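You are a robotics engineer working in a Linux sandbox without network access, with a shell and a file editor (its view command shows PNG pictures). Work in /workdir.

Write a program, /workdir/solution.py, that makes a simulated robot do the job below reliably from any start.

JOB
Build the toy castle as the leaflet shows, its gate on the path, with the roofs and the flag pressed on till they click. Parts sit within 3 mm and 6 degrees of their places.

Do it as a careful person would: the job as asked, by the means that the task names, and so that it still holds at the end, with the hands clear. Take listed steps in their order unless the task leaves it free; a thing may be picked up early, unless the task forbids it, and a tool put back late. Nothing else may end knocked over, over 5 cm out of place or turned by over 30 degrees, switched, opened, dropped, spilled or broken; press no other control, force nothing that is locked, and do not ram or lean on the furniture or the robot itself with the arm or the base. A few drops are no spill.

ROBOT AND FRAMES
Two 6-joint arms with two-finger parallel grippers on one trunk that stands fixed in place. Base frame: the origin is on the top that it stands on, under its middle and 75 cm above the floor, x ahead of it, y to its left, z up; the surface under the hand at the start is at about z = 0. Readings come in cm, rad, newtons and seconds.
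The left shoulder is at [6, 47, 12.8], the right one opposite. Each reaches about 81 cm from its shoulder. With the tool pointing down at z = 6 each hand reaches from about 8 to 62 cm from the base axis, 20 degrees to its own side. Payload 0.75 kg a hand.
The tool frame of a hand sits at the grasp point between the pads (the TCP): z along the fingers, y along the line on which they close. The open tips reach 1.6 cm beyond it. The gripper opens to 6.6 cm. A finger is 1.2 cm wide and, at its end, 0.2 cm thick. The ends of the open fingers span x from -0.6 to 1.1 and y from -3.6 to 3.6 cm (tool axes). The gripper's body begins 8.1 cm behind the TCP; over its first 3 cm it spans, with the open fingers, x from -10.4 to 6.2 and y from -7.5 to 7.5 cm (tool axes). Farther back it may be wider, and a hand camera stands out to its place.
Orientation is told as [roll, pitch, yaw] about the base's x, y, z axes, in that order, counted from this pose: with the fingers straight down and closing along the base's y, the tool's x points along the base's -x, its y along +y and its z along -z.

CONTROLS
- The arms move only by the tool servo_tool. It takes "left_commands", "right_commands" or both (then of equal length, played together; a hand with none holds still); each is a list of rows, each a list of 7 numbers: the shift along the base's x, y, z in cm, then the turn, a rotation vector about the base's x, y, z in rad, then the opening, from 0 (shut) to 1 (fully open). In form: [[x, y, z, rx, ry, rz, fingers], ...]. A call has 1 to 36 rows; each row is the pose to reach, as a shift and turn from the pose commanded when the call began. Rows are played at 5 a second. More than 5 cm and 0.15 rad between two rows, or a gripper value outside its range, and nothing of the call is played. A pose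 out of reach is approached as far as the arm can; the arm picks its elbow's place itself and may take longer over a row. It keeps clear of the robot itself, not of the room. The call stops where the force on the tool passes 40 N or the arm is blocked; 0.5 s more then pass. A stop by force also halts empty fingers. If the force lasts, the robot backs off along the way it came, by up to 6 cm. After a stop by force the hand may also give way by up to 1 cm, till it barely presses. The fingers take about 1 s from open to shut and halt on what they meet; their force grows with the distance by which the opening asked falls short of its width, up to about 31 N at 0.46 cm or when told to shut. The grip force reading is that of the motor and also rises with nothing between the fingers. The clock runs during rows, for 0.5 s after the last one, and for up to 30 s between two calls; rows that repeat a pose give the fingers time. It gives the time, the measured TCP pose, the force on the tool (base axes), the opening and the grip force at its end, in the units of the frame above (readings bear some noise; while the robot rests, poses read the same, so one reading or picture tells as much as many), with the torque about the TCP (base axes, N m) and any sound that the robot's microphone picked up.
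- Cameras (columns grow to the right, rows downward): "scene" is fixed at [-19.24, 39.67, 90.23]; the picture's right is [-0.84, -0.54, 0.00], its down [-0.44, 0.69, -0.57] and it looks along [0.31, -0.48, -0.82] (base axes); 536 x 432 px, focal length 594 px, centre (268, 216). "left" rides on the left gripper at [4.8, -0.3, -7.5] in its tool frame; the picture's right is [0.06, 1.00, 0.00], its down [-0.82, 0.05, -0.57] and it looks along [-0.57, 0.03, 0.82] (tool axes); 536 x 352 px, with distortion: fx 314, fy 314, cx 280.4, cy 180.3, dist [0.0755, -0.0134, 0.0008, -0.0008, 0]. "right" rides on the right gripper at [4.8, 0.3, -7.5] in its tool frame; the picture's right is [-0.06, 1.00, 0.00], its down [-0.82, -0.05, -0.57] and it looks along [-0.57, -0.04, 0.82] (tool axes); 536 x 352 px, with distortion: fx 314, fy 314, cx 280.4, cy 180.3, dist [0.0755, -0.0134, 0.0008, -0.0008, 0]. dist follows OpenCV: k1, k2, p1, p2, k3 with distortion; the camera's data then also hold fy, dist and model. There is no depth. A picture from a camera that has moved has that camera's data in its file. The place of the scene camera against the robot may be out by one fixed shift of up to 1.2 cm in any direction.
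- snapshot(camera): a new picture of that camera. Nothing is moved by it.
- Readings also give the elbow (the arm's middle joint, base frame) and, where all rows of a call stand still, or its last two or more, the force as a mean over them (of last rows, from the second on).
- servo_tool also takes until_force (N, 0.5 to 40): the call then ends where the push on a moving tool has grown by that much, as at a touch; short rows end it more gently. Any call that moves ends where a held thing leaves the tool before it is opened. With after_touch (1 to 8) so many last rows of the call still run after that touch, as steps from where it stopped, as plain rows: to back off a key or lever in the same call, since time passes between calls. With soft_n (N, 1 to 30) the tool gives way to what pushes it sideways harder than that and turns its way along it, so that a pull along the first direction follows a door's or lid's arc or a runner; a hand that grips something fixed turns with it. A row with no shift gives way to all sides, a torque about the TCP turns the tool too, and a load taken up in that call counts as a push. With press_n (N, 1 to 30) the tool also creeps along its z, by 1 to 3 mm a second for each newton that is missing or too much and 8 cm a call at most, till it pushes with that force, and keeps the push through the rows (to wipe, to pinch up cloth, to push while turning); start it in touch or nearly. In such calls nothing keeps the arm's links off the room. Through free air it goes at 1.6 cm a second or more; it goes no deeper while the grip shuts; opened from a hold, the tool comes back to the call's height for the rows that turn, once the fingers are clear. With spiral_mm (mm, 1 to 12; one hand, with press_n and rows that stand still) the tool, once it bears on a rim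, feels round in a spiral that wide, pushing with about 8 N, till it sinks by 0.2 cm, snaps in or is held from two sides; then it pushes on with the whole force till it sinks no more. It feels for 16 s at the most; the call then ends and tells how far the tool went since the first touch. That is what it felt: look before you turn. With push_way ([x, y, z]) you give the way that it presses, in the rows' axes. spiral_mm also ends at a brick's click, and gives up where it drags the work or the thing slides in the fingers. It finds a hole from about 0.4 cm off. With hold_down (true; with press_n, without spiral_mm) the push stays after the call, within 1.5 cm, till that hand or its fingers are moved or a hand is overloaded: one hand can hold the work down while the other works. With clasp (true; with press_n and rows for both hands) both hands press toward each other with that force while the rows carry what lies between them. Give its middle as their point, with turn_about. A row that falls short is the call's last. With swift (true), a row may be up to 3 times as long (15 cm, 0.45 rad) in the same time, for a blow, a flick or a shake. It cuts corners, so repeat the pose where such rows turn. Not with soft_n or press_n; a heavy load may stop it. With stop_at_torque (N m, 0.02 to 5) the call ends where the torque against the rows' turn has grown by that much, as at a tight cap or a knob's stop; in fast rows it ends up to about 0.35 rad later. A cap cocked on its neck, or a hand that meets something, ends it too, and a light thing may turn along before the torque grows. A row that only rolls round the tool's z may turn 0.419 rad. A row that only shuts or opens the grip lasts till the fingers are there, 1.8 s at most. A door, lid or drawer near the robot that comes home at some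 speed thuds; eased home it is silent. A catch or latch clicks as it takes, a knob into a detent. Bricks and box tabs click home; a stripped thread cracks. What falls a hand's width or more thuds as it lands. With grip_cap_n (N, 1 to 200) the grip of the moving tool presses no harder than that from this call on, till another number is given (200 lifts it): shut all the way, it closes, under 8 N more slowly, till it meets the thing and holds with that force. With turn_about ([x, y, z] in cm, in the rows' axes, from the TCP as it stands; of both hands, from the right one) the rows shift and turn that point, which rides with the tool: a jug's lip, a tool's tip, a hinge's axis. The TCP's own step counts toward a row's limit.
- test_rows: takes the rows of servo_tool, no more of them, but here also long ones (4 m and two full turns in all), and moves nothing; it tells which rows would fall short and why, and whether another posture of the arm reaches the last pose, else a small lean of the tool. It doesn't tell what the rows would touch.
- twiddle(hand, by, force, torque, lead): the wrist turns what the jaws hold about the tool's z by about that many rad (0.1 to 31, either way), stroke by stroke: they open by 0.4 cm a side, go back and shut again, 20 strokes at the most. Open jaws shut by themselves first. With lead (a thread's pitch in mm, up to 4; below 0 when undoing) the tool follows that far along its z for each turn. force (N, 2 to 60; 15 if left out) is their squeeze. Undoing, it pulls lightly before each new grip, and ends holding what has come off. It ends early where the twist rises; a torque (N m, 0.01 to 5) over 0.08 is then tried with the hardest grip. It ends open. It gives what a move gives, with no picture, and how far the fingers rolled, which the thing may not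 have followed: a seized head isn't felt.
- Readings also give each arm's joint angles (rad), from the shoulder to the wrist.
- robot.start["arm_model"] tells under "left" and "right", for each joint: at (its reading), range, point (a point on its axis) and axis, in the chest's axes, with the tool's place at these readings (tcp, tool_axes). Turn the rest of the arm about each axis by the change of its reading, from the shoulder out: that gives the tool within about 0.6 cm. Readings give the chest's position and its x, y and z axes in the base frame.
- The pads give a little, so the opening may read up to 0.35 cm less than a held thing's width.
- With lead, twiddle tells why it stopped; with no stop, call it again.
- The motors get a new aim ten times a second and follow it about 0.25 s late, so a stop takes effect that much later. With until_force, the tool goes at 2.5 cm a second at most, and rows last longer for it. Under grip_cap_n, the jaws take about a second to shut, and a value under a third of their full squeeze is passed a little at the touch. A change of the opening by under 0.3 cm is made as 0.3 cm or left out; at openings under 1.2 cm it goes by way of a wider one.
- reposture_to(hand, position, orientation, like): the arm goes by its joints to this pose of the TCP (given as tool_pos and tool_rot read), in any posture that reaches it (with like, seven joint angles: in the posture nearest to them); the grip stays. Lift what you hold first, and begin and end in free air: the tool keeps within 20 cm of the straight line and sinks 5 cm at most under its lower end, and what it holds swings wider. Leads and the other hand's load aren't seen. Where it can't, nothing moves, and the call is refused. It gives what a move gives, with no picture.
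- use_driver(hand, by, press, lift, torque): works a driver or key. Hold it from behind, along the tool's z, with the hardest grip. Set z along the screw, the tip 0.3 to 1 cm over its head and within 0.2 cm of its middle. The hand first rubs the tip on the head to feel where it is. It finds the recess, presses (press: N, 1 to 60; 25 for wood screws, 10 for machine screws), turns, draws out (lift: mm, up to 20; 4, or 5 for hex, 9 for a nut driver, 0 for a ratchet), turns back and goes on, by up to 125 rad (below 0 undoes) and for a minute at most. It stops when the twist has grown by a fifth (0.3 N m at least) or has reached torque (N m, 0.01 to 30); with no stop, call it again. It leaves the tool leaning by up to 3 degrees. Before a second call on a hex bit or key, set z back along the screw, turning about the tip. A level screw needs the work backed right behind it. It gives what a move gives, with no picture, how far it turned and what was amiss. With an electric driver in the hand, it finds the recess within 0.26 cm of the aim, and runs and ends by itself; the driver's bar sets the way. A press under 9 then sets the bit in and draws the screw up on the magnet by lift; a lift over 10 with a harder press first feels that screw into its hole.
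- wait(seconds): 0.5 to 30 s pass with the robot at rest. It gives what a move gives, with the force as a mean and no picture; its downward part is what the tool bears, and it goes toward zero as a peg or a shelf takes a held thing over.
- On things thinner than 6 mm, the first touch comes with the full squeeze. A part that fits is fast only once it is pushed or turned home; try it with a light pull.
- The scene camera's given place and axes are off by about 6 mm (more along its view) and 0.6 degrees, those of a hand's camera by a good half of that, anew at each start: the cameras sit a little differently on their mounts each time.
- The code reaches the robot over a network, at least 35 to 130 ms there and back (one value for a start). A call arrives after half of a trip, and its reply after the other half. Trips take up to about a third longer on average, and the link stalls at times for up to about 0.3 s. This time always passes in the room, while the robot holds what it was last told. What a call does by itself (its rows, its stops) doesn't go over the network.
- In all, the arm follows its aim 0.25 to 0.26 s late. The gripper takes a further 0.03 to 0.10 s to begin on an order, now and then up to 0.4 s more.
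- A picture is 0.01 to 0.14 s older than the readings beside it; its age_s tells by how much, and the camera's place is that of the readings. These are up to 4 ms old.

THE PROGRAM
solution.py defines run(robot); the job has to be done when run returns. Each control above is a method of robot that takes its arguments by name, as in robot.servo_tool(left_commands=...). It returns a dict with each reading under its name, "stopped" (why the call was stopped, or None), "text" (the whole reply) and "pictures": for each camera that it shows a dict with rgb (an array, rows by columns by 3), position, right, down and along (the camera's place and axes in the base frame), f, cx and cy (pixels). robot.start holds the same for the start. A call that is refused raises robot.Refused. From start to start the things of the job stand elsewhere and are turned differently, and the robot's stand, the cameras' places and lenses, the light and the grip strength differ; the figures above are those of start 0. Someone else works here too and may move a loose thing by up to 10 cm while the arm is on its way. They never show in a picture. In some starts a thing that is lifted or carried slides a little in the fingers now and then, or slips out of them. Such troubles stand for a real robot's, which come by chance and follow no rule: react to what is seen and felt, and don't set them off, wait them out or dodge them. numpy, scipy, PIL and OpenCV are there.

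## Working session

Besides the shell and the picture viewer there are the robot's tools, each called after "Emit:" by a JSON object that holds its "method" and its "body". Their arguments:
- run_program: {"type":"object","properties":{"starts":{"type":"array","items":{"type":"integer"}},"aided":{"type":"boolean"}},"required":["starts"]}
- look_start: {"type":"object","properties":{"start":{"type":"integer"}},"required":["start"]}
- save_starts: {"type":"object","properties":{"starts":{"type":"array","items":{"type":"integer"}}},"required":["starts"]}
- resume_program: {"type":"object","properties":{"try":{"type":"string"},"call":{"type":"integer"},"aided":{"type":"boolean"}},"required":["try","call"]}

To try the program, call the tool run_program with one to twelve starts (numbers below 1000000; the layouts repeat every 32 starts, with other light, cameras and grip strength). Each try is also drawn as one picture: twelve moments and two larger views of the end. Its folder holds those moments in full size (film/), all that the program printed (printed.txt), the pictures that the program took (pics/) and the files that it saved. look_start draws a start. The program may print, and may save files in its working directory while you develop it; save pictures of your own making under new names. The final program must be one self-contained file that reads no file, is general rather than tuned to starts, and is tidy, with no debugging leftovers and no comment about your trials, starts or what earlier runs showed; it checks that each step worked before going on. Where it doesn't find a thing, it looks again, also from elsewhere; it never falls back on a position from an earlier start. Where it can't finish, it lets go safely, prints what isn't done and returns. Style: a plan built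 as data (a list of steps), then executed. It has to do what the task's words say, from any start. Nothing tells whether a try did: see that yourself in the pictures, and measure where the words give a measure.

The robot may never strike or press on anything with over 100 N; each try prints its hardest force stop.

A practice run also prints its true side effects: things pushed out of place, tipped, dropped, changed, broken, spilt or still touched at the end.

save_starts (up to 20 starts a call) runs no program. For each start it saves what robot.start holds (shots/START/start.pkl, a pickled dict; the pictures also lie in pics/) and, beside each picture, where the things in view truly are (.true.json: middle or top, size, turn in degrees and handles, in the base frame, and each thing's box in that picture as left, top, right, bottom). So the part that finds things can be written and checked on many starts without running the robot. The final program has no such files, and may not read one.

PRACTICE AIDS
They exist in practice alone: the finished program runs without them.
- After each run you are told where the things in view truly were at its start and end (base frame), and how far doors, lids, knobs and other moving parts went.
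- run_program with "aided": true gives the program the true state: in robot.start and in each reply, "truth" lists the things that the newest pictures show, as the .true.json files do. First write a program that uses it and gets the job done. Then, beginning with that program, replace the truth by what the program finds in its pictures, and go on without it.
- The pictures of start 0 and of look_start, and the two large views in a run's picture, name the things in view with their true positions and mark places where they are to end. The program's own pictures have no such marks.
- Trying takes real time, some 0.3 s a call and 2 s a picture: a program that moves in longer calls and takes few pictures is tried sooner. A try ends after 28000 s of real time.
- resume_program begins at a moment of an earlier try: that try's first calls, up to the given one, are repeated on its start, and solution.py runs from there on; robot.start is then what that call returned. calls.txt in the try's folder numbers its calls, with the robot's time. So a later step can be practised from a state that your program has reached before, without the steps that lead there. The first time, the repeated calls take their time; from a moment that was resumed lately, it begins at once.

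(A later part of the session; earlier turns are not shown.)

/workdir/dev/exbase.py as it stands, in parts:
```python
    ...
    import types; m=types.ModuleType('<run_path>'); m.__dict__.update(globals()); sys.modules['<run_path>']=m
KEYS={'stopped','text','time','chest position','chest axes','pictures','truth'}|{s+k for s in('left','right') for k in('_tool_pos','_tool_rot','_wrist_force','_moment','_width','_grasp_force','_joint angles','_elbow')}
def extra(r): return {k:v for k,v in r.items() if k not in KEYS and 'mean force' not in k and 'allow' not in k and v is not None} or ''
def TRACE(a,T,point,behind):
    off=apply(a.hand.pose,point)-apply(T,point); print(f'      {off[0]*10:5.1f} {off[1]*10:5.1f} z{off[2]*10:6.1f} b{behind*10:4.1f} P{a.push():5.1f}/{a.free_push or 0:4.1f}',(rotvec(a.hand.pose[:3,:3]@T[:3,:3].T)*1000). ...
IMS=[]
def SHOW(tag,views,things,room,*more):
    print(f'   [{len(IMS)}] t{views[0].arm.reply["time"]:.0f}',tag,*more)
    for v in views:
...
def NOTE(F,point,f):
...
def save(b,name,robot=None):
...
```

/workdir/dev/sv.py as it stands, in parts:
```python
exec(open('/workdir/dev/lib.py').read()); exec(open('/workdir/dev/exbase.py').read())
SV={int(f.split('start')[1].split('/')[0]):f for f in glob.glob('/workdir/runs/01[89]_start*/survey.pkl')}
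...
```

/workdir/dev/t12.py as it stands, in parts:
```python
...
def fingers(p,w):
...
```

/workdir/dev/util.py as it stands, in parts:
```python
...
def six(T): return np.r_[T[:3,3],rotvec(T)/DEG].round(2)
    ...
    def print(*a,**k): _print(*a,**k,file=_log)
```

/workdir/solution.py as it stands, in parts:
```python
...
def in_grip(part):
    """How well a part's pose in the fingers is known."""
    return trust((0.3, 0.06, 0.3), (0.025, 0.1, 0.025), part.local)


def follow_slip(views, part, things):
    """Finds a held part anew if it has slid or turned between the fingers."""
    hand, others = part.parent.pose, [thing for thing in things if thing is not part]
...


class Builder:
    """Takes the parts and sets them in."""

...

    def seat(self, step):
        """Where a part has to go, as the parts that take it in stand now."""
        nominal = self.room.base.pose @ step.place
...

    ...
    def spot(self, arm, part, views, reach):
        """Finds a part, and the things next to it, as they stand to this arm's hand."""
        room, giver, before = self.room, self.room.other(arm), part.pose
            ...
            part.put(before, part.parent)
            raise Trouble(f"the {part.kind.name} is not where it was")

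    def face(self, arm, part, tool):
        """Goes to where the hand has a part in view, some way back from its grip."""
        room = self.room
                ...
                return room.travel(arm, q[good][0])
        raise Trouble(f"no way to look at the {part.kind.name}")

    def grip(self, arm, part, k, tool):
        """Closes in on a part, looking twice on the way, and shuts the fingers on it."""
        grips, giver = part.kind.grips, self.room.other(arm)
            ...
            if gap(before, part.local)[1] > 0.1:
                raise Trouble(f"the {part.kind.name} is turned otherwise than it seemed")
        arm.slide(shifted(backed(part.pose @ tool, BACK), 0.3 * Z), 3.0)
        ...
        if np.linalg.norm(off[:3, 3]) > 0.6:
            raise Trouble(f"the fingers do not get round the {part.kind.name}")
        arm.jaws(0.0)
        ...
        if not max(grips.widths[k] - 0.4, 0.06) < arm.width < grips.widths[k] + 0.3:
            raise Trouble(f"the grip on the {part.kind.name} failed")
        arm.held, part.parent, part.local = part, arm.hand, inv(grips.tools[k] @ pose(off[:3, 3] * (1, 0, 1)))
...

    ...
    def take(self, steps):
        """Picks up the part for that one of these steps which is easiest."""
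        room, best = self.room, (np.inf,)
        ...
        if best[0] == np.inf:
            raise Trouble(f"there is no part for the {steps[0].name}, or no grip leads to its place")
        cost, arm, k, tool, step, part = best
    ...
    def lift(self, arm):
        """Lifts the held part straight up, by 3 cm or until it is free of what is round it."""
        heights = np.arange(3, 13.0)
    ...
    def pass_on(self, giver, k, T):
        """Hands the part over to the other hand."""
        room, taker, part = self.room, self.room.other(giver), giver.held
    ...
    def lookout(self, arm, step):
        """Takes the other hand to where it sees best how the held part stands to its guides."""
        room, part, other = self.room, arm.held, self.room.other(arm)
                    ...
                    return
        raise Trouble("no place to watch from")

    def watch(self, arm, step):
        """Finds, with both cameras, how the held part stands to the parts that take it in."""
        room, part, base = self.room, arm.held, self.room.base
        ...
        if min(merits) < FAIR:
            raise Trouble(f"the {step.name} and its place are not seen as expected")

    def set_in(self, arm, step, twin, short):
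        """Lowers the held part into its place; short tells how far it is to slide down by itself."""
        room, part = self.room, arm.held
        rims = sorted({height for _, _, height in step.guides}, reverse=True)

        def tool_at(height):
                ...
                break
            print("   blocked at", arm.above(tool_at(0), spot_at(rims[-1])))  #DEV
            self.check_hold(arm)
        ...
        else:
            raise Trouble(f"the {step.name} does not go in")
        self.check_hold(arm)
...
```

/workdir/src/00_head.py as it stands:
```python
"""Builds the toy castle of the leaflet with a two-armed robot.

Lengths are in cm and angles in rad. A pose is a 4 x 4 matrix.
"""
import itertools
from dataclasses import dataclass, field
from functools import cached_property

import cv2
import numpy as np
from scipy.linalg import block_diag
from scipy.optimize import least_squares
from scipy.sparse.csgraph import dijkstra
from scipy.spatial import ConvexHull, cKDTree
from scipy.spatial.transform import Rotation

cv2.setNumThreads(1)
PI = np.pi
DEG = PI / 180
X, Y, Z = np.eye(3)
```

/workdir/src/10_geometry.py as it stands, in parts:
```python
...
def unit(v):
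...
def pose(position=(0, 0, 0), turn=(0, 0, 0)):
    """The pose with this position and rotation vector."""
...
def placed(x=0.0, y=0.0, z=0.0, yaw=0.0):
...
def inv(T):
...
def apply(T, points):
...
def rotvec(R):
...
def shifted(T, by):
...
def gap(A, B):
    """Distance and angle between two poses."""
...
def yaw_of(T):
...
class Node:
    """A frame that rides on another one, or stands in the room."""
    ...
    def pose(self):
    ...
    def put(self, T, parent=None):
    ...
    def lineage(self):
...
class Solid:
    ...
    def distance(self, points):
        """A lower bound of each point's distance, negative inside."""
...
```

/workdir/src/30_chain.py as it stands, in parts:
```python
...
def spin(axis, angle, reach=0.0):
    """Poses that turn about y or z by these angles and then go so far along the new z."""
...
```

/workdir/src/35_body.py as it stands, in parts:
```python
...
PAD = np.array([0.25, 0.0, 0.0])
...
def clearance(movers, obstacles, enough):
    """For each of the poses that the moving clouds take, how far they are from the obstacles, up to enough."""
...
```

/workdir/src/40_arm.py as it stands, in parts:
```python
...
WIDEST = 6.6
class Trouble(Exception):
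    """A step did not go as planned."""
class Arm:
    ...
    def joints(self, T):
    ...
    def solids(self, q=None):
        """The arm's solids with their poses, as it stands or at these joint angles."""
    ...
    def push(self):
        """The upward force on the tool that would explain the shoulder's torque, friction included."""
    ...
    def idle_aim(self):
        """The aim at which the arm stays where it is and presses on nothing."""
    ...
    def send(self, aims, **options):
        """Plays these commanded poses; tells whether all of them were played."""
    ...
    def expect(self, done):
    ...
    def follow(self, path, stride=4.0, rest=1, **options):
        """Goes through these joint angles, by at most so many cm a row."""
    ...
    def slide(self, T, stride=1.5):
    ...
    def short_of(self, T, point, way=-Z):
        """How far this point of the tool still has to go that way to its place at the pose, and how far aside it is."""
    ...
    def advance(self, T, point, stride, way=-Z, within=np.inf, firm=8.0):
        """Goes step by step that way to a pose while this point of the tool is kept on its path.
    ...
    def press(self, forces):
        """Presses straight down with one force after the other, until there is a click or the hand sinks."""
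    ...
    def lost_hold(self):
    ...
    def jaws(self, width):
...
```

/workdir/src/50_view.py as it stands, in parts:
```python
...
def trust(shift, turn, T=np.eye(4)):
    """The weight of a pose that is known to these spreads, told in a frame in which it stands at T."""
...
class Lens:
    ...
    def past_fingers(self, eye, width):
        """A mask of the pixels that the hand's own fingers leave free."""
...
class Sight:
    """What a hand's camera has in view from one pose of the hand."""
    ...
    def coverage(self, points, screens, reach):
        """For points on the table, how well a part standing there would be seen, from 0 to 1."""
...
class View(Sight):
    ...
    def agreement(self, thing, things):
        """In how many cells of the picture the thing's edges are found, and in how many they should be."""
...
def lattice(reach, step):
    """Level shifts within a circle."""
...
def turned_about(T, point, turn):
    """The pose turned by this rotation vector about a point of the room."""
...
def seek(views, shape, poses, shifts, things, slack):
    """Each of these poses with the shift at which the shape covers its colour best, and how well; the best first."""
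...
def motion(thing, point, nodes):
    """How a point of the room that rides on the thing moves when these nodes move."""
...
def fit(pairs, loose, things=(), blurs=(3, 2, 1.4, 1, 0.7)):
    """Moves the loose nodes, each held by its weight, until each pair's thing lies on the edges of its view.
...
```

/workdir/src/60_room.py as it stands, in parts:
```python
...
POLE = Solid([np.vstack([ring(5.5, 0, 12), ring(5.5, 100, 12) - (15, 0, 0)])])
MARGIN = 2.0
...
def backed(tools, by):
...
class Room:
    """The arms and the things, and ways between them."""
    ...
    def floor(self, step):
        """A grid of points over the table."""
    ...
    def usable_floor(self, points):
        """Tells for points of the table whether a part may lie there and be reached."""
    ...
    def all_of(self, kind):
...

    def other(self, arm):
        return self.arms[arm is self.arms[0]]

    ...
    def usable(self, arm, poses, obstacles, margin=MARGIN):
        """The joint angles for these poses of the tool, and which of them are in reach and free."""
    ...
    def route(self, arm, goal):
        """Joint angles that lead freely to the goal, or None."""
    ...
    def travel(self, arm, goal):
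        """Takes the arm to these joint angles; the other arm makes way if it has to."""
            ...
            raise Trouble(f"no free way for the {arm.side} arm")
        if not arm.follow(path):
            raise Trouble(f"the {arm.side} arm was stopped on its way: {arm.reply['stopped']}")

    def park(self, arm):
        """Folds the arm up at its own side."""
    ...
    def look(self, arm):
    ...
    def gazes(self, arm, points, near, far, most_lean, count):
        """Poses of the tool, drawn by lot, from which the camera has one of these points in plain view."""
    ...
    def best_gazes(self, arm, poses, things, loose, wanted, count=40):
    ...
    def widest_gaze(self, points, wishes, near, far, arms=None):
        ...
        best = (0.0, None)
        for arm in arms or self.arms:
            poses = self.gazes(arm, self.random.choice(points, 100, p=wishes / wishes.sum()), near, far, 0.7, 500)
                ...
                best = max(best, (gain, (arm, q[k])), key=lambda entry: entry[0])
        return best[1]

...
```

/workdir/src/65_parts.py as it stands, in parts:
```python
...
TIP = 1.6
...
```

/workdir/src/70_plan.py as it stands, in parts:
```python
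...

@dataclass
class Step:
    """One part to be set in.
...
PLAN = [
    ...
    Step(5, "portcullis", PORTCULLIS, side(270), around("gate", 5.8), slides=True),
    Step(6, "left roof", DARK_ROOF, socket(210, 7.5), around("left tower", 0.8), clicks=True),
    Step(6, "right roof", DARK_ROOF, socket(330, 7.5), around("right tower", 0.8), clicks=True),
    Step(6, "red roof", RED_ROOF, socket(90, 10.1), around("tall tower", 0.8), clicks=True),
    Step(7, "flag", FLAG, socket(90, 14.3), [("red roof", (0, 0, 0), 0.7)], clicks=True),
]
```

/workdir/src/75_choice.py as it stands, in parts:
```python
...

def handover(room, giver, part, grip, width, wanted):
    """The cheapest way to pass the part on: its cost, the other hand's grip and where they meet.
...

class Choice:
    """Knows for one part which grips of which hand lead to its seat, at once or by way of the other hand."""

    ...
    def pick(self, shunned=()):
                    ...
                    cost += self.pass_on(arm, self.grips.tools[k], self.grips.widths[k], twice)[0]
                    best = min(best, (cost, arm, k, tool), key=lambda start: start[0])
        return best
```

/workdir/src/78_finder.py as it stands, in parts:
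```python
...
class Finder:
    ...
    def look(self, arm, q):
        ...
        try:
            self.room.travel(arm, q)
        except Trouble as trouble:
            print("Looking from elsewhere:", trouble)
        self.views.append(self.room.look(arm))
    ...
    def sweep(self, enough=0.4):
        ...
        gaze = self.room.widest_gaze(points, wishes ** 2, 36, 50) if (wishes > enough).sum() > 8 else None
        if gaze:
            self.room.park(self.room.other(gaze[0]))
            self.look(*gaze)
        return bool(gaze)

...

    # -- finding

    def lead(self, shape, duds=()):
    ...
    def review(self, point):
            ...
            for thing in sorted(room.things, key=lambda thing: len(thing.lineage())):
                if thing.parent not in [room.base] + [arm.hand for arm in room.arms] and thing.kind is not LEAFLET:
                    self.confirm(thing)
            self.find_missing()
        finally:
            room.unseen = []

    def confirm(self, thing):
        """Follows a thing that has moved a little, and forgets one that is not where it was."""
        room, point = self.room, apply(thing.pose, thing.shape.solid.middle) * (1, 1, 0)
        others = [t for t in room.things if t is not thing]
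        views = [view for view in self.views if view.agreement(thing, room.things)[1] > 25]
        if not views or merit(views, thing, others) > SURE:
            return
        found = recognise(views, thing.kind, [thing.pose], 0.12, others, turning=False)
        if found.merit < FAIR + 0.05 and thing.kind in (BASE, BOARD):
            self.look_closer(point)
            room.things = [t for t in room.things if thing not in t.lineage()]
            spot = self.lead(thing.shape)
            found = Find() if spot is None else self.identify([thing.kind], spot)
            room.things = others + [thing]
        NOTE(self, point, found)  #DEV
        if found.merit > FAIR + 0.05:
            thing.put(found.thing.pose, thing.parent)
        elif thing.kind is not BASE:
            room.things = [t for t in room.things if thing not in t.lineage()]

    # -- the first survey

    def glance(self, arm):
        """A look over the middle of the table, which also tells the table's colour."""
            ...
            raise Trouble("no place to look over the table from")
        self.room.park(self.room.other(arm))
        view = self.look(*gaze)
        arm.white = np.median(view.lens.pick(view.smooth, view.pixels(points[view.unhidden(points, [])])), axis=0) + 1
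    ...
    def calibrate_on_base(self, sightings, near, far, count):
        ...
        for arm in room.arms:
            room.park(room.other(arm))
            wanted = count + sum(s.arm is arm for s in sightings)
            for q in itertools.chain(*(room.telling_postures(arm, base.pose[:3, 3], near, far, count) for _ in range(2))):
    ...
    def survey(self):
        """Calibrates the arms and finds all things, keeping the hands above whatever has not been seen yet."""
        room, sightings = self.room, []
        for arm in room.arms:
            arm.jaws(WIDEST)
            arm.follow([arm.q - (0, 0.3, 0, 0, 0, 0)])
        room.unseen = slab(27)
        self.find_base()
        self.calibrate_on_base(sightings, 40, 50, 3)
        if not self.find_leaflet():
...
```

```bash
cd /workdir && cat > src/80_builder.py <<'E'


# ---------------------------------------------------------------- building

PLACES = {"base": np.eye(4), **{step.name: step.place for step in PLAN}}
LOOKOUTS = ((4, 10), (3, 12), (2, 8), (4, 14), (0, 10), (0, 14), (0, 7), (0, BACK))
PRESSES = (16, 20, 24, 28)
SEEN = 0.4


def in_grip(part):
    """How well a part's pose in the fingers is known."""
    return trust((0.3, 0.06, 0.3), (0.025, 0.1, 0.025), part.local)


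def edge_share(views, some, things):
    """The share of some things' edges that the views show where they are thought to be."""
    hits, count = sum(view.agreement(thing, things) for view in views for thing in some)
    return hits / (count + 10)


def refind(views, thing, things, poses, shifts, weigh):
    """Lays a thing on its edges, from where it is thought to be or from where its colour suits best."""
    found = seek(views, thing.shape, poses, shifts, [other for other in things if other is not thing], 0.06)
    tries = []
    for bonus, T in [(8, thing.pose)] + [(0, T) for _, T in found[:2]]:
        thing.put(T, thing.parent)
        fit([(view, thing) for view in views], {thing: weigh(thing)}, things, WIDE_FIT[1:])
        tries.append((bonus + sum(view.agreement(thing, things) for view in views) @ (1.0, -0.6), thing.local))
    thing.local = max(tries, key=lambda entry: entry[0])[1]


def follow_slip(views, part, things):
    """Finds a held part anew if it has slid or turned between the fingers."""
    hand = part.parent.pose
    poses = [turned_about(part.pose, apply(hand, PAD + Z), angle * hand[:3, 1]) for angle in np.arange(-7, 8) * 0.08]
    refind(views, part, things, poses, lattice(1.6, 0.12) @ hand[:3, [0, 2, 1]].T, in_grip)


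class Builder:
    """Takes the parts and sets them in."""

    def __init__(self, finder):
        self.finder, self.room = finder, finder.room
        self.built, self.fast = {"base": self.room.base}, []
        self.failed_grips, self.scene = [], self.room.base.pose[:3, 3]

    def seat(self, step):
        """Where a part has to go, as the parts that take it in stand now."""
        nominal = self.room.base.pose @ step.place
        spots = np.array([spot + height * Z for _, spot, height in step.guides])
        found = np.array([apply(inv(nominal) @ self.built[name].pose @ inv(PLACES[name]) @ step.place, spot)
                          for (name, _, _), spot in zip(step.guides, spots)])
        a, b = (points[:, :2] - points[:, :2].mean(axis=0) for points in (spots, found))
        turn = placed(yaw=np.arctan2((a[:, 0] * b[:, 1] - a[:, 1] * b[:, 0]).sum(), (a * b).sum() + 1e-6))
        return nominal @ shifted(turn, (found - apply(turn, spots)).mean(axis=0) * (1, 1, 0))

    # -- taking

    def spot(self, arm, part, views, reach):
        """Finds a part, and the things next to it, as they stand to this arm's hand."""
        room, giver, before = self.room, self.room.other(arm), part.pose
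        views.insert(0, room.look(arm))
        if giver.held is part:
            (_, T), = seek(views[:1], part.shape, [before], lattice(reach, 0.12) @ views[0].camera.pose[:3, :3].T, [], 0.06)
            giver.hand.local = T @ inv(before) @ giver.hand.local
            loose = {giver.hand: trust(0.4, 0.02)}
            fit([(views[0], part)], loose, room.things, WIDE_FIT[1:4])
            follow_slip([views[0], views[-1]], part, room.things)
            fit([(views[0], part), (views[-1], part)], {**loose, part: in_grip(part)}, room.things)
        else:
            for thing in room.things:
                near = thing.shape.bulk.distance(apply(inv(thing.pose), before[None, :3, 3]))[0] < 9 and reach > 1
                if thing is part.parent or near and thing.parent is None and thing.kind not in (LEAFLET, part.kind):
                    refind(views[:1], thing, room.things, [thing.pose], lattice(reach, 0.2),
                           lambda one: resting(one, 0.2, 0.1, 0.005))
            tilt = 0.05 if part.kind is FLAG else 0.02
            refind(views[:1], part, room.things, [part.pose], lattice(reach, 0.12), lambda one: resting(one, 0.3, 0.2, tilt))
        found = edge_share(views[:1], [part], room.things)
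        SHOW("spot", views[:1], [part], room, round(found, 2), round(merit(views[:1], part, room.things), 2), six(inv(before) @ part.pose))  #DEV
        if found < SEEN or part.parent is None and merit(views[:1], part, room.things) < FAIR:
            part.put(before, part.parent)
            raise Trouble(f"the {part.kind.name} is not where it was")

    def face(self, arm, part, tool):
        """Goes to where the hand has a part in view, some way back from its grip."""
        room = self.room
        if arm.opening < 1:
            arm.jaws(WIDEST)
        poses = np.array([part.pose @ tool @ pose((aside, 0, -back)) for aside, back in LOOKOUTS])
        obstacles = room.obstacles(arm, alone=not room.other(arm).held)
        for margin in (MARGIN, 0.3):
            q, good = room.usable(arm, poses, obstacles, margin)
            if good.any():
                return room.travel(arm, q[good][0])
        raise Trouble(f"no way to look at the {part.kind.name}")

    def grip(self, arm, part, k, tool):
        """Closes in on a part, looking twice on the way, and shuts the fingers on it."""
        grips, giver = part.kind.grips, self.room.other(arm)
        askew = gap(tool, grips.tools[k])[1] > 0.01
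        self.face(arm, part, tool)
        views = [self.room.look(giver)] if giver.held is part else []
        self.spot(arm, part, views, 1.5)
        if part.parent is None and part.kind in (TALL_TOWER, SHORT_TOWER):
            before = part.local
            turn_right(views, part, self.room.things)
            if gap(before, part.local)[1] > 0.1:
                raise Trouble(f"the {part.kind.name} is turned otherwise than it seemed")
        way_out = backed(part.pose @ tool, BACK + 0.5)
        try:
            arm.slide(shifted(backed(part.pose @ tool, BACK), 0.3 * Z), 3.0)
            arm.slide(shifted(backed(part.pose @ tool, 3.0), 0.3 * Z))
            self.spot(arm, part, views, 0.8)
            there = part.pose @ tool
            arm.jaws(min(grips.spans[k] + 2 * askew, WIDEST))
            arm.advance(shifted(there, 0.3 * Z), grips.spots[k], 0.6, there[:3, 2], within=0.2)
            arm.advance(there, grips.spots[k], 0.2, within=0.1, firm=5)
            off = inv(there) @ arm.hand.pose
            if np.linalg.norm(off[:3, 3]) > 0.7:
                raise Trouble(f"the fingers do not get round the {part.kind.name}")
            arm.jaws(0.0)
            print("   gripped", arm.width, grips.widths[k], six(off), arm.reply[arm.side + "_grasp_force"])  #DEV
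            if not max(grips.widths[k] - 0.4, 0.06) < arm.width < grips.widths[k] + 0.3:
                raise Trouble(f"the grip on the {part.kind.name} failed")
        except Trouble:
            arm.jaws(max(grips.spans[k], arm.width + 0.5))
            arm.slide(way_out)
            raise
        arm.held, arm.held_width = part, arm.width
        part.parent, part.local = arm.hand, inv(grips.tools[k] @ pose(off[:3, 3] * (1, 0, 1)))

    def check_hold(self, arm):
        if arm.lost_hold():
            raise Trouble(f"the {arm.held.kind.name} slipped out of the fingers")

    def take(self, steps):
        """Picks up the part for that one of these steps which is easiest."""
        room, best = self.room, (np.inf,)
        for step, part in ((step, part) for step in steps for part in room.all_of(step.kind)):
            if best[0] > 5 and part not in self.built.values():
                shunned = [(arm, k) for kind, arm, k in self.failed_grips if kind is part.kind]
                best = min(best, (*Choice(room, part, step, self.seat(step)).pick(shunned), step, part), key=lambda entry: entry[0])
        if best[0] == np.inf:
            raise Trouble(f"there is no part for the {steps[0].name}, or no grip leads to its place")
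        cost, arm, k, tool, step, part = best
        print("=====", step.name, "pick", arm.side, round(cost, 1), six(tool))  #DEV
        self.scene = part.pose[:3, 3]
        room.park(room.other(arm))
        try:
            self.grip(arm, part, k, tool)
        except Trouble:
            self.failed_grips.append((part.kind, arm, k))
            room.forget(part)
            raise
        self.lift(arm)
        return arm, step

    def lift(self, arm):
        """Lifts the held part straight up, by 3 cm or until it is free of what is round it."""
        heights = np.arange(3, 13.0)
        poses = np.array([shifted(arm.held.pose, height * Z) for height in heights])
        free = clearance([(arm.held.shape.cloud, poses)], self.room.obstacles(arm, alone=True), 0.6) >= 0.6
        arm.slide(shifted(arm.hand.pose, heights[free.argmax()] * Z))
        self.check_hold(arm)

    def pass_on(self, giver, k, T):
        """Hands the part over to the other hand."""
        room, taker, part = self.room, self.room.other(giver), giver.held
        room.travel(giver, giver.joints(T @ inv(part.local)))
        self.check_hold(giver)
        self.grip(taker, part, k, part.kind.grips.tools[k])
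        self.let_go(giver)
        self.check_hold(taker)
        return taker

    def let_go(self, arm):
        arm.held = None
        arm.send([arm.idle_aim()])
        arm.jaws(arm.width + 1.3)
        arm.slide(backed(arm.hand.pose, BACK))

    def put_down(self, arm):
        """Lays the held part on a free spot of the table."""
        room, part = self.room, arm.held
        T = resting_place(room, arm, part)
        if T is None:
            raise Trouble(f"there is no place to lay the {part.kind.name} down")
        self.scene, tool = T[:3, 3], T @ inv(part.local)
        room.travel(arm, arm.joints(shifted(tool, 3 * Z)))
        self.check_hold(arm)
        arm.advance(shifted(tool, -1.5 * Z), PAD, 0.4, firm=4)
        part.put(T)
        self.let_go(arm)

    # -- setting in

    def lookout(self, arm, step):
        """Takes the other hand to where it sees best how the held part stands to its guides."""
        room, part, other = self.room, arm.held, self.room.other(arm)
        guides = [self.built[name] for name, _, _ in step.guides]
        spots = [apply(self.seat(step), spot + height * Z) for _, spot, height in step.guides]
        known = {**{guide: trust(0.05, 0.01) for guide in guides}, part: 16 * in_grip(part), room.base: trust(0.08, 0.002)}
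        rows = np.vstack([(motion(part, point, list(known)) - motion(guide, point, list(known))) * [[1], [1], [0.3]]
                          for guide, point in zip(guides, spots)])
        if other.opening < 1:
            other.jaws(WIDEST)
        for near, far, lean in ((16, 27, 1.2), (20, 38, 1.4), (25, 50, 1.5)):
            poses = room.gazes(other, np.mean(spots, axis=0), near, far, lean, 900)
            for q in room.best_gazes(other, poses, list(known), known, rows)[:3]:
                path = room.route(other, q)
                if path is not None and other.follow(path):
                    return
        raise Trouble("no place to watch from")

    def watch(self, arm, step):
        """Finds, with both cameras, how the held part stands to the parts that take it in."""
        room, part, castle = self.room, arm.held, list(self.built.values())
        guides = [guide for guide in {self.built[name] for name, _, _ in step.guides} if guide is not room.base]
        views = [room.look(room.other(arm)), room.look(arm)]
        before = inv(self.seat(step)) @ part.pose  #DEV
        loose = {room.base: trust(0.3, 0.008), views[0].hand: trust(0.3, 0.01)}
        fit(list(itertools.product(views, castle)), loose, room.things, WIDE_FIT)
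        follow_slip(views, part, room.things)
        loose.update({guide: trust((0.06, 0.06, 0.03), (0.004, 0.004, 0.03)) for guide in guides})
        fit(list(itertools.product(views, castle + [part])), {**loose, part: in_grip(part)}, room.things)
        shares = [edge_share(views, some, room.things) for some in ([part], castle, guides or castle)]
        SHOW("watch", views, [part] + castle, room, np.round(shares, 2), six(inv(self.seat(step)) @ part.pose @ inv(before)))  #DEV
        if min(shares) < SEEN:
            raise Trouble(f"the {step.name} and its place are not seen as expected")

    def set_in(self, arm, step, twin, short):
        """Lowers the held part into its place; short tells how far it is to slide down by itself.

        Tells whether it did so; it does not if the part has slid far in the fingers.
        """
        room, part, planned = self.room, arm.held, arm.held.local
        rims = sorted({height for _, _, height in step.guides}, reverse=True)

        def tool_at(height):
            return shifted(self.seat(step) @ twin, height * Z) @ inv(part.local)

        def spot_at(rim):
            spots = [spot for _, spot, height in step.guides if height == rim]
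            return apply(part.local @ inv(twin), np.mean(spots, axis=0))

        def height():
            return arm.short_of(tool_at(0), spot_at(rims[-1]))[0]

        def enter(rim):
            arm.advance(tool_at(rim + 0.6), spot_at(rim), 0.5)
            return arm.advance(tool_at(max(rim - 0.45, 0.45)), spot_at(rim), 0.12, within=0.06, firm=10)

        def sink():
            arm.advance(tool_at(short + 0.3), spot_at(rims[-1]), 0.6)
            if not short:
                arm.advance(tool_at(-1.5), spot_at(rims[-1]), 0.2, firm=6)
            print("   sunk", round(height() - short, 2), arm.clicked)  #DEV
            return height() < short + 0.45

        self.scene, arm.clicked = self.seat(step)[:3, 3], False
        room.travel(arm, arm.joints(tool_at(rims[0] + 2.6)))
        for attempt in range(5):
            self.check_hold(arm)
            if attempt % 2 == 0:
                self.lookout(arm, step)
            self.watch(arm, step)
            if np.any(np.greater(gap(inv(planned), inv(part.local)), (0.6, 0.12))):
                return False
            arm.slide(tool_at(rims[0] + 1.2))
            if all(enter(rim) for rim in rims) and sink() or arm.clicked:
                break
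            print("   blocked at", round(height(), 2))  #DEV
            self.check_hold(arm)
            arm.send([arm.idle_aim()])
            arm.slide(shifted(arm.hand.pose, (rims[0] + 1.8 - height()) * Z))
        else:
            raise Trouble(f"the {step.name} does not go in")
        self.check_hold(arm)
        self.built[step.name], arm.held = part, None
        grip = tool_at(0)
        part.put(self.seat(step), room.base)
        if step.clicks and (arm.press(PRESSES) or part.kind is not FLAG and self.press_slopes(arm, grip)):
            self.fast.append(step.name)
        self.let_go(arm)
        self.inspect([step], [room.look(room.other(arm)), room.look(arm)])
        return True

    def press_slopes(self, arm, grip):
        """Presses a roof home with the fingertips on two of its slopes, starting from the grip on its rim."""
        arm.send([arm.idle_aim()])
        arm.jaws(WIDEST)
        arm.slide(shifted(grip, 3.2 * Z))
        arm.jaws(3.4)
        arm.advance(grip, PAD + TIP * Z, 0.2, within=0.1, firm=5)
        clicked = arm.press(PRESSES[1:] + (30, 30))
        arm.slide(shifted(arm.hand.pose, 0.5 * Z))
        return clicked

    def misplaced(self, steps, views):
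        """Measures how the parts of these steps sit, and gives the steps whose parts are out of place."""
        room, pairs = self.room, list(itertools.product(views, self.built.values()))
        hands = {view.hand: trust(0.3, 0.01) for view in views}
        parts, wrong = [self.built[step.name] for step in steps], []
        fit(pairs, hands, room.things, WIDE_FIT)
        fit(pairs, {**hands, **{part: trust(0.3, 0.05) for part in parts}}, room.things, WIDE_FIT[1:])
        for step, part in zip(steps, parts):
            middle = pose(part.shape.solid.middle)
            shift, turn = gap(step.place @ middle, part.local @ middle)
            SHOW("seated", views if len(steps) == 1 else views[:0], [part, room.base], room, step.name, round(edge_share(views, [part], room.things), 2), round(shift, 2), six(inv(step.place) @ part.local))  #DEV
            if shift > 0.28 or turn > 5 * DEG or edge_share(views, [part], room.things) < SEEN:
                wrong.append(step)
        return wrong

    def inspect(self, steps, views=()):
        """Checks the parts of these steps; one that is out of place or has not clicked is to be set in again."""
        room, wrong = self.room, self.misplaced(steps, views) if views else steps
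        if wrong:
            points = np.array([apply(self.seat(step), step.kind.shape.solid.middle) for step in wrong])
            views = self.finder.look_round(points)
            wrong = self.misplaced(wrong, views) if views else []
        for step in steps:
            if step.name not in self.fast and (step.clicks or step in wrong):
                part = self.built.pop(step.name)
                if step in wrong and edge_share(views, [part], room.things) < SEEN:
                    room.forget(part)
                raise Trouble(f"the {step.name} does not sit right")

    def bring(self, arm, step):
        """Brings the held part to its place, by way of the other hand or of the table if that is easier."""
        part = arm.held
        for _ in range(5):
            grip, seat = inv(part.local), self.seat(step)
            (cost,), (way,) = puts(self.room, arm, part, step, seat, grip[None], np.array([arm.width]))
            if cost > HANDOVER_COST + 2:
                choice = Choice(self.room, part, step, seat)
                further, k, T = choice.pass_on(arm, grip, arm.width, False)
                if min(cost, further) == np.inf:
                    further, k, T = choice.pass_on(arm, grip, arm.width, True)
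                if further < cost:
                    print("  handover", round(further, 1), six(part.kind.grips.tools[k]), six(T))  #DEV
                    arm = self.pass_on(arm, k, T)
                    continue
            print("  put", round(cost, 1), way and way[1])  #DEV
            if way is None:
                break
            if self.set_in(arm, step, *way):
                return
        self.put_down(arm)
        raise Trouble(f"the {step.name} has to be gripped anew")

    def go_on(self):
        """Does one more step of the leaflet, or checks the whole castle; tells whether it is finished."""
        steps = [step for step in PLAN if step.name not in self.built]
        steps = [step for step in steps if step.number == steps[0].number]
        holders = [arm for arm in self.room.arms if arm.held]
        if holders:
            self.bring(holders[0], next(step for step in steps if step.kind is holders[0].held.kind))
        elif steps:
            self.bring(*self.take(steps))
        else:
            self.inspect(PLAN)
        return not steps

    def recover(self, afresh):
        """Takes the hands up and looks at what has happened; afresh, a held part is laid down first."""
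        room = self.room
        for arm in room.arms:
            if arm.held:
                arm.jaws(0.0)
            if arm.lost_hold():
                self.scene = arm.hand.pose[:3, 3]
                room.forget(arm.held)
                arm.held = None
            with suppress(Trouble):
                if arm.held:
                    self.put_down(arm) if afresh else self.lift(arm)
                else:
                    arm.jaws(WIDEST)
        self.finder.review(self.scene)
E
cat > src/90_run.py <<'E'


def attempt(robot, action, *arguments):
    """Gives what the action gives, or None if it runs into trouble."""
    try:
        return action(*arguments)
    except (Trouble, robot.Refused) as trouble:
        print("Setback:", trouble)
        return None


def build(robot, builder):
    """Works through the plan; after each setback it looks again and goes on from what it finds."""
    setbacks, most_built = 0, 0
    while setbacks < 9:
        KEEP(builder)  #DEV
        finished = attempt(robot, builder.go_on)
        if finished:
            return
        if len(builder.built) > most_built:
            setbacks, most_built = 0, len(builder.built)
        if finished is None:
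            setbacks += 1
            attempt(robot, builder.recover, setbacks % 4 == 0)


def run(robot):
    room = Room(robot)
    finder, built = Finder(room), {}
    if attempt(robot, finder.survey) or attempt(robot, finder.survey):
        builder = Builder(finder)
        build(robot, builder)
        built = builder.built
        for arm in room.arms:
            if arm.held:
                attempt(robot, builder.put_down, arm)
    for arm in room.arms:
        attempt(robot, room.park, arm)
    missing = [step.name for step in PLAN if step.name not in built]
    print("Not done: " + ", ".join(missing) if missing else "The castle is built.")
E
python3 - <<'E'
p='/workdir/src/00_head.py'; s=open(p).read()
s=s.replace("import itertools\n","import itertools\nfrom contextlib import suppress\n"); open(p,'w').write(s)

p='/workdir/src/60_room.py'; s=open(p).read()
s=s.replace('''    def other(self, arm):
''','''    def forget(self, thing):
        """Strikes a thing, and what rides on it, off the list of those whose places are known."""
        self.things = [other for other in self.things if thing not in other.lineage()]

    def other(self, arm):
''')
s=s.replace('''        if not arm.follow(path):
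            raise Trouble(f"the {arm.side} arm was stopped on its way: {arm.reply['stopped']}")
''','''        arm.expect(arm.follow(path))
''')
a=s.index("        for arm in arms or self.arms:"); b=s.index("        return best[1]")
s=s[:a]+'''        for arm in (arm for arm in arms or self.arms if not arm.held):
            other = self.other(arm)
            poses = self.gazes(arm, self.random.choice(points, 100, p=wishes / wishes.sum()), near, far, 0.7, 500)
            q, good = self.usable(arm, poses, self.obstacles(arm, alone=not other.held), MARGIN + 0.5)
            valid = arm.lens.past_fingers(arm.eye, arm.width)
            screens = [(t.shape.bulk, t.pose) for t in self.things] + [(POLE, np.eye(4))] + other.solids()[:None if other.held else 1]
            for k in np.flatnonzero(good & (np.abs(q[:, 3]) < 1.3))[:40]:
                sight = Sight(arm, Node(poses[k]), valid, arm.solids(q[k])[:2])
                gain = wishes @ sight.coverage(points, screens, 1.2 * far) / (1 + np.abs(q[k] - arm.q).max() / 15)
                best = max(best, (gain, (arm, q[k])), key=lambda entry: entry[0])
'''+s[b:]
open(p,'w').write(s)

p='/workdir/src/70_plan.py'; s=open(p).read()
s=s.replace("@dataclass\nclass Step","@dataclass(eq=False)\nclass Step").replace("socket(210, 7.5)","socket(210, 7.7)").replace("socket(330, 7.5)","socket(330, 7.7)").replace("socket(90, 10.1)","socket(90, 10.3)").replace("socket(90, 14.3)","socket(90, 14.5)")
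s=s.replace('around("left tower", 0.8)','around("left tower", 0.6)').replace('around("right tower", 0.8)','around("right tower", 0.6)').replace('around("tall tower", 0.8)','around("tall tower", 0.6)')
open(p,'w').write(s)

p='/workdir/src/75_choice.py'; s=open(p).read()
s=s.replace('''class Choice:
''','''def resting_place(room, arm, part):
    """A pose on a free spot of the table in which the hand can leave the part that it holds, or None."""
    kind, obstacles, count = part.kind, room.obstacles(arm, alone=True), 4000
    points = room.floor(2.0)
    points = room.random.choice(points[room.usable_floor(points)], count)
    rests = [(way, some[0] @ A @ B) for way, some in enumerate(kind.rests) for A in kind.alike for B in kind.twins
             if abs(apply(some[0] @ A @ B, kind.shape.solid.corners)[:, 2].min()) < 0.05 and (way or A[2, 2] > 0)]
    drawn = room.random.integers(len(rests), size=count)
    poses = shifted(spin("z", room.random.uniform(-PI, PI, count)) @ np.array([T for _, T in rests])[drawn], points)
    costs = 2.0 * np.array([way for way, _ in rests])[drawn] + 0.12 * np.hypot(points[:, 0] - 30, np.abs(points[:, 1]) - 18)
    tools = poses @ inv(part.local)
    which = np.flatnonzero((arm.chain.room(arm.joints(tools)) > 0.1) & (tools[:, 2, 2] < -0.1))
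    if len(which):
        which = which[clearance([(kind.shape.cloud, poses[which])], obstacles[1:], 3.0) >= 3.0][:300]
    if len(which):
        stages = [tools[which], backed(tools[which], BACK), shifted(tools[which], 3 * Z)]
        costs = costs[which] + 2 * ease(room, arm, stages, np.full(len(which), min(arm.width + 1.3, WIDEST)), obstacles)
    return poses[which[costs.argmin()]] if len(which) and np.isfinite(costs.min()) else None


class Choice:
''')
s=s.replace('''                    best = min(best, (cost, arm, k, tool), key=lambda start: start[0])
        return best''','''                    best = min(best, (cost, arm, k, tool), key=lambda start: start[0])
        if best[0] == np.inf and starts and any(np.isfinite(costs).any() for costs in self.direct.values()):
            return (starts[0][0] + 10 * HANDOVER_COST, *starts[0][1:])
        return best''')
open(p,'w').write(s)

p='/workdir/src/78_finder.py'; s=open(p).read()
s=s.replace('''        try:
            self.room.travel(arm, q)
''','''        try:
            if not self.room.other(arm).held:
                self.room.park(self.room.other(arm))
            self.room.travel(arm, q)
''')
s=s.replace('''        if gaze:
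            self.room.park(self.room.other(gaze[0]))
            self.look(*gaze)
''','''        if gaze:
            self.look(*gaze)
''')
s=s.replace('''        self.room.park(self.room.other(arm))
        view = self.look(*gaze)''','''        view = self.look(*gaze)''')
s=s.replace('''            room.park(room.other(arm))
            wanted''','''            wanted''')
s=s.replace('''    # -- finding
''','''    def look_round(self, points):
        """Pictures of these points of the castle from three sides."""
        room, views = self.room, []
        middle = points.mean(axis=0)
        for bearing in yaw_of(room.base.pose) + np.array([-90, 30, 150]) * DEG:
            eyes = []
            for arm in room.arms:
                poses = room.gazes(arm, middle, 22, 34, 1.1, 400)
                q, good = room.usable(arm, poses, room.obstacles(arm, alone=True), MARGIN + 0.5)
                sides = unit((poses @ arm.eye)[:, :3, 3] - middle) @ (np.cos(bearing), np.sin(bearing), 0.6)
                eyes += [(sides[k] - np.abs(q[k] - arm.q).max() / 20, arm, q[k]) for k in np.flatnonzero(good & (np.abs(q[:, 3]) < 1.3))]
            if eyes:
                views.append(self.look(*max(eyes, key=lambda entry: entry[0])[1:]))
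        return views

    # -- finding
''')
a=s.index("    def confirm(self"); b=s.index("    # -- the first survey")
s=s[:a]+'''    def confirm(self, thing):
        """Forgets a part that is not where it was, and follows the base or the board if it has moved."""
        room, point = self.room, apply(thing.pose, thing.shape.solid.middle) * (1, 1, 0)
        others = [t for t in room.things if t is not thing]
        views = [view for view in self.views if view.agreement(thing, room.things)[1] > 40]
        if views and thing.kind in (BASE, BOARD):
            found = recognise(views, thing.kind, [thing.pose], 0.2, others, turning=False)
            if found.merit < FAIR + 0.1:
                self.look_closer(point)
                room.forget(thing)
                spot = self.lead(thing.shape)
                found = max(found, Find() if spot is None else self.identify([thing.kind], spot))
                room.things = others + [thing]
            NOTE(self, point, found)  #DEV
            if found.merit > FAIR:
                thing.local = placed(*found.thing.pose[:2, 3], 0, yaw_of(found.thing.pose))
            elif thing.kind is BOARD:
                room.forget(thing)
        elif views and seek(views, thing.shape, [thing.pose], lattice(1.2, 0.3), others, 0.2)[0][0] < 0.45:
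            print("  forget", thing.kind.name, seek(views, thing.shape, [thing.pose], lattice(1.2, 0.3), others, 0.2)[0][0])  #DEV
            room.forget(thing)

'''+s[b:]
s=s.replace('''        room, sightings = self.room, []
        for arm in room.arms:
            arm.jaws(WIDEST)
            arm.follow([arm.q - (0, 0.3, 0, 0, 0, 0)])
        room.unseen = slab(27)
''','''        room, sightings = self.room, []
        for arm in room.arms:
            arm.jaws(WIDEST)
            if arm.hand.pose[2, 3] < 27:
                arm.follow([arm.q - (0, 0.3, 0, 0, 0, 0)])
        room.things, room.unseen = [], slab(27)
''')
s=s.replace('''        self.find_missing()
        room.unseen = []''','''        self.find_missing()
        room.unseen = []
        return True''') if s.rstrip().endswith("room.unseen = []") else s
s=s.replace("if thing.parent not in [room.base] + [arm.hand for arm in room.arms] and thing.kind is not LEAFLET:","if thing.parent in [None] + room.all_of(BOARD) and thing in room.things and thing.kind is not LEAFLET:")
open(p,'w').write(s)

p='/workdir/dev/exbase.py'; s=open(p).read()
s=s.replace("off=apply(a.hand.pose,point)-apply(T,point); print(f'      {off[0]*10:5.1f} {off[1]*10:5.1f} z{off[2]*10:6.1f} b{behind*10:4.1f} P{a.push():5.1f}/{a.free_push or 0:4.1f}',(rotvec(a.hand.pose[:3,:3]@T[:3,:3].T)*1000).round(0),extra(a.reply))","off=apply(a.hand.pose,point)-apply(T,point); print(f'      {off[0]*10:5.1f} {off[1]*10:5.1f} z{off[2]*10:6.1f} b{behind*10:4.1f} P{a.push():5.1f}/{a.free_push or 0:4.1f}',(rotvec(a.hand.pose[:3,:3]@T[:3,:3].T)*1000).round(0))")
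s=s.replace("t{views[0].arm.reply[\"time\"]:.0f}","t{max(a.reply[\"time\"] for a in room.arms):.0f}")
s+='''
NKEEP=[0]
def KEEP(b):
    room=b.room; print('SAVED',NKEEP[0],'t',max(a.reply['time'] for a in room.arms),'cpu',round(time.process_time()),'things',len(room.things))
    keep=b.finder.views; b.finder.views=[]; save(b,f's{NKEEP[0]}.pkl'); b.finder.views=keep; NKEEP[0]+=1
'''
open(p,'w').write(s)
E
tail -25 src/78_finder.py | grep -n "return True"; cat > dev/full.py <<'E'
_run=run
def run(robot):
    import traceback
    try: _run(robot)
    except Exception: print(traceback.format_exc()); _print('CRASH')
E
dev/mk.sh dev/full.py && echo ok
```

```text
25:        return True
ok
```

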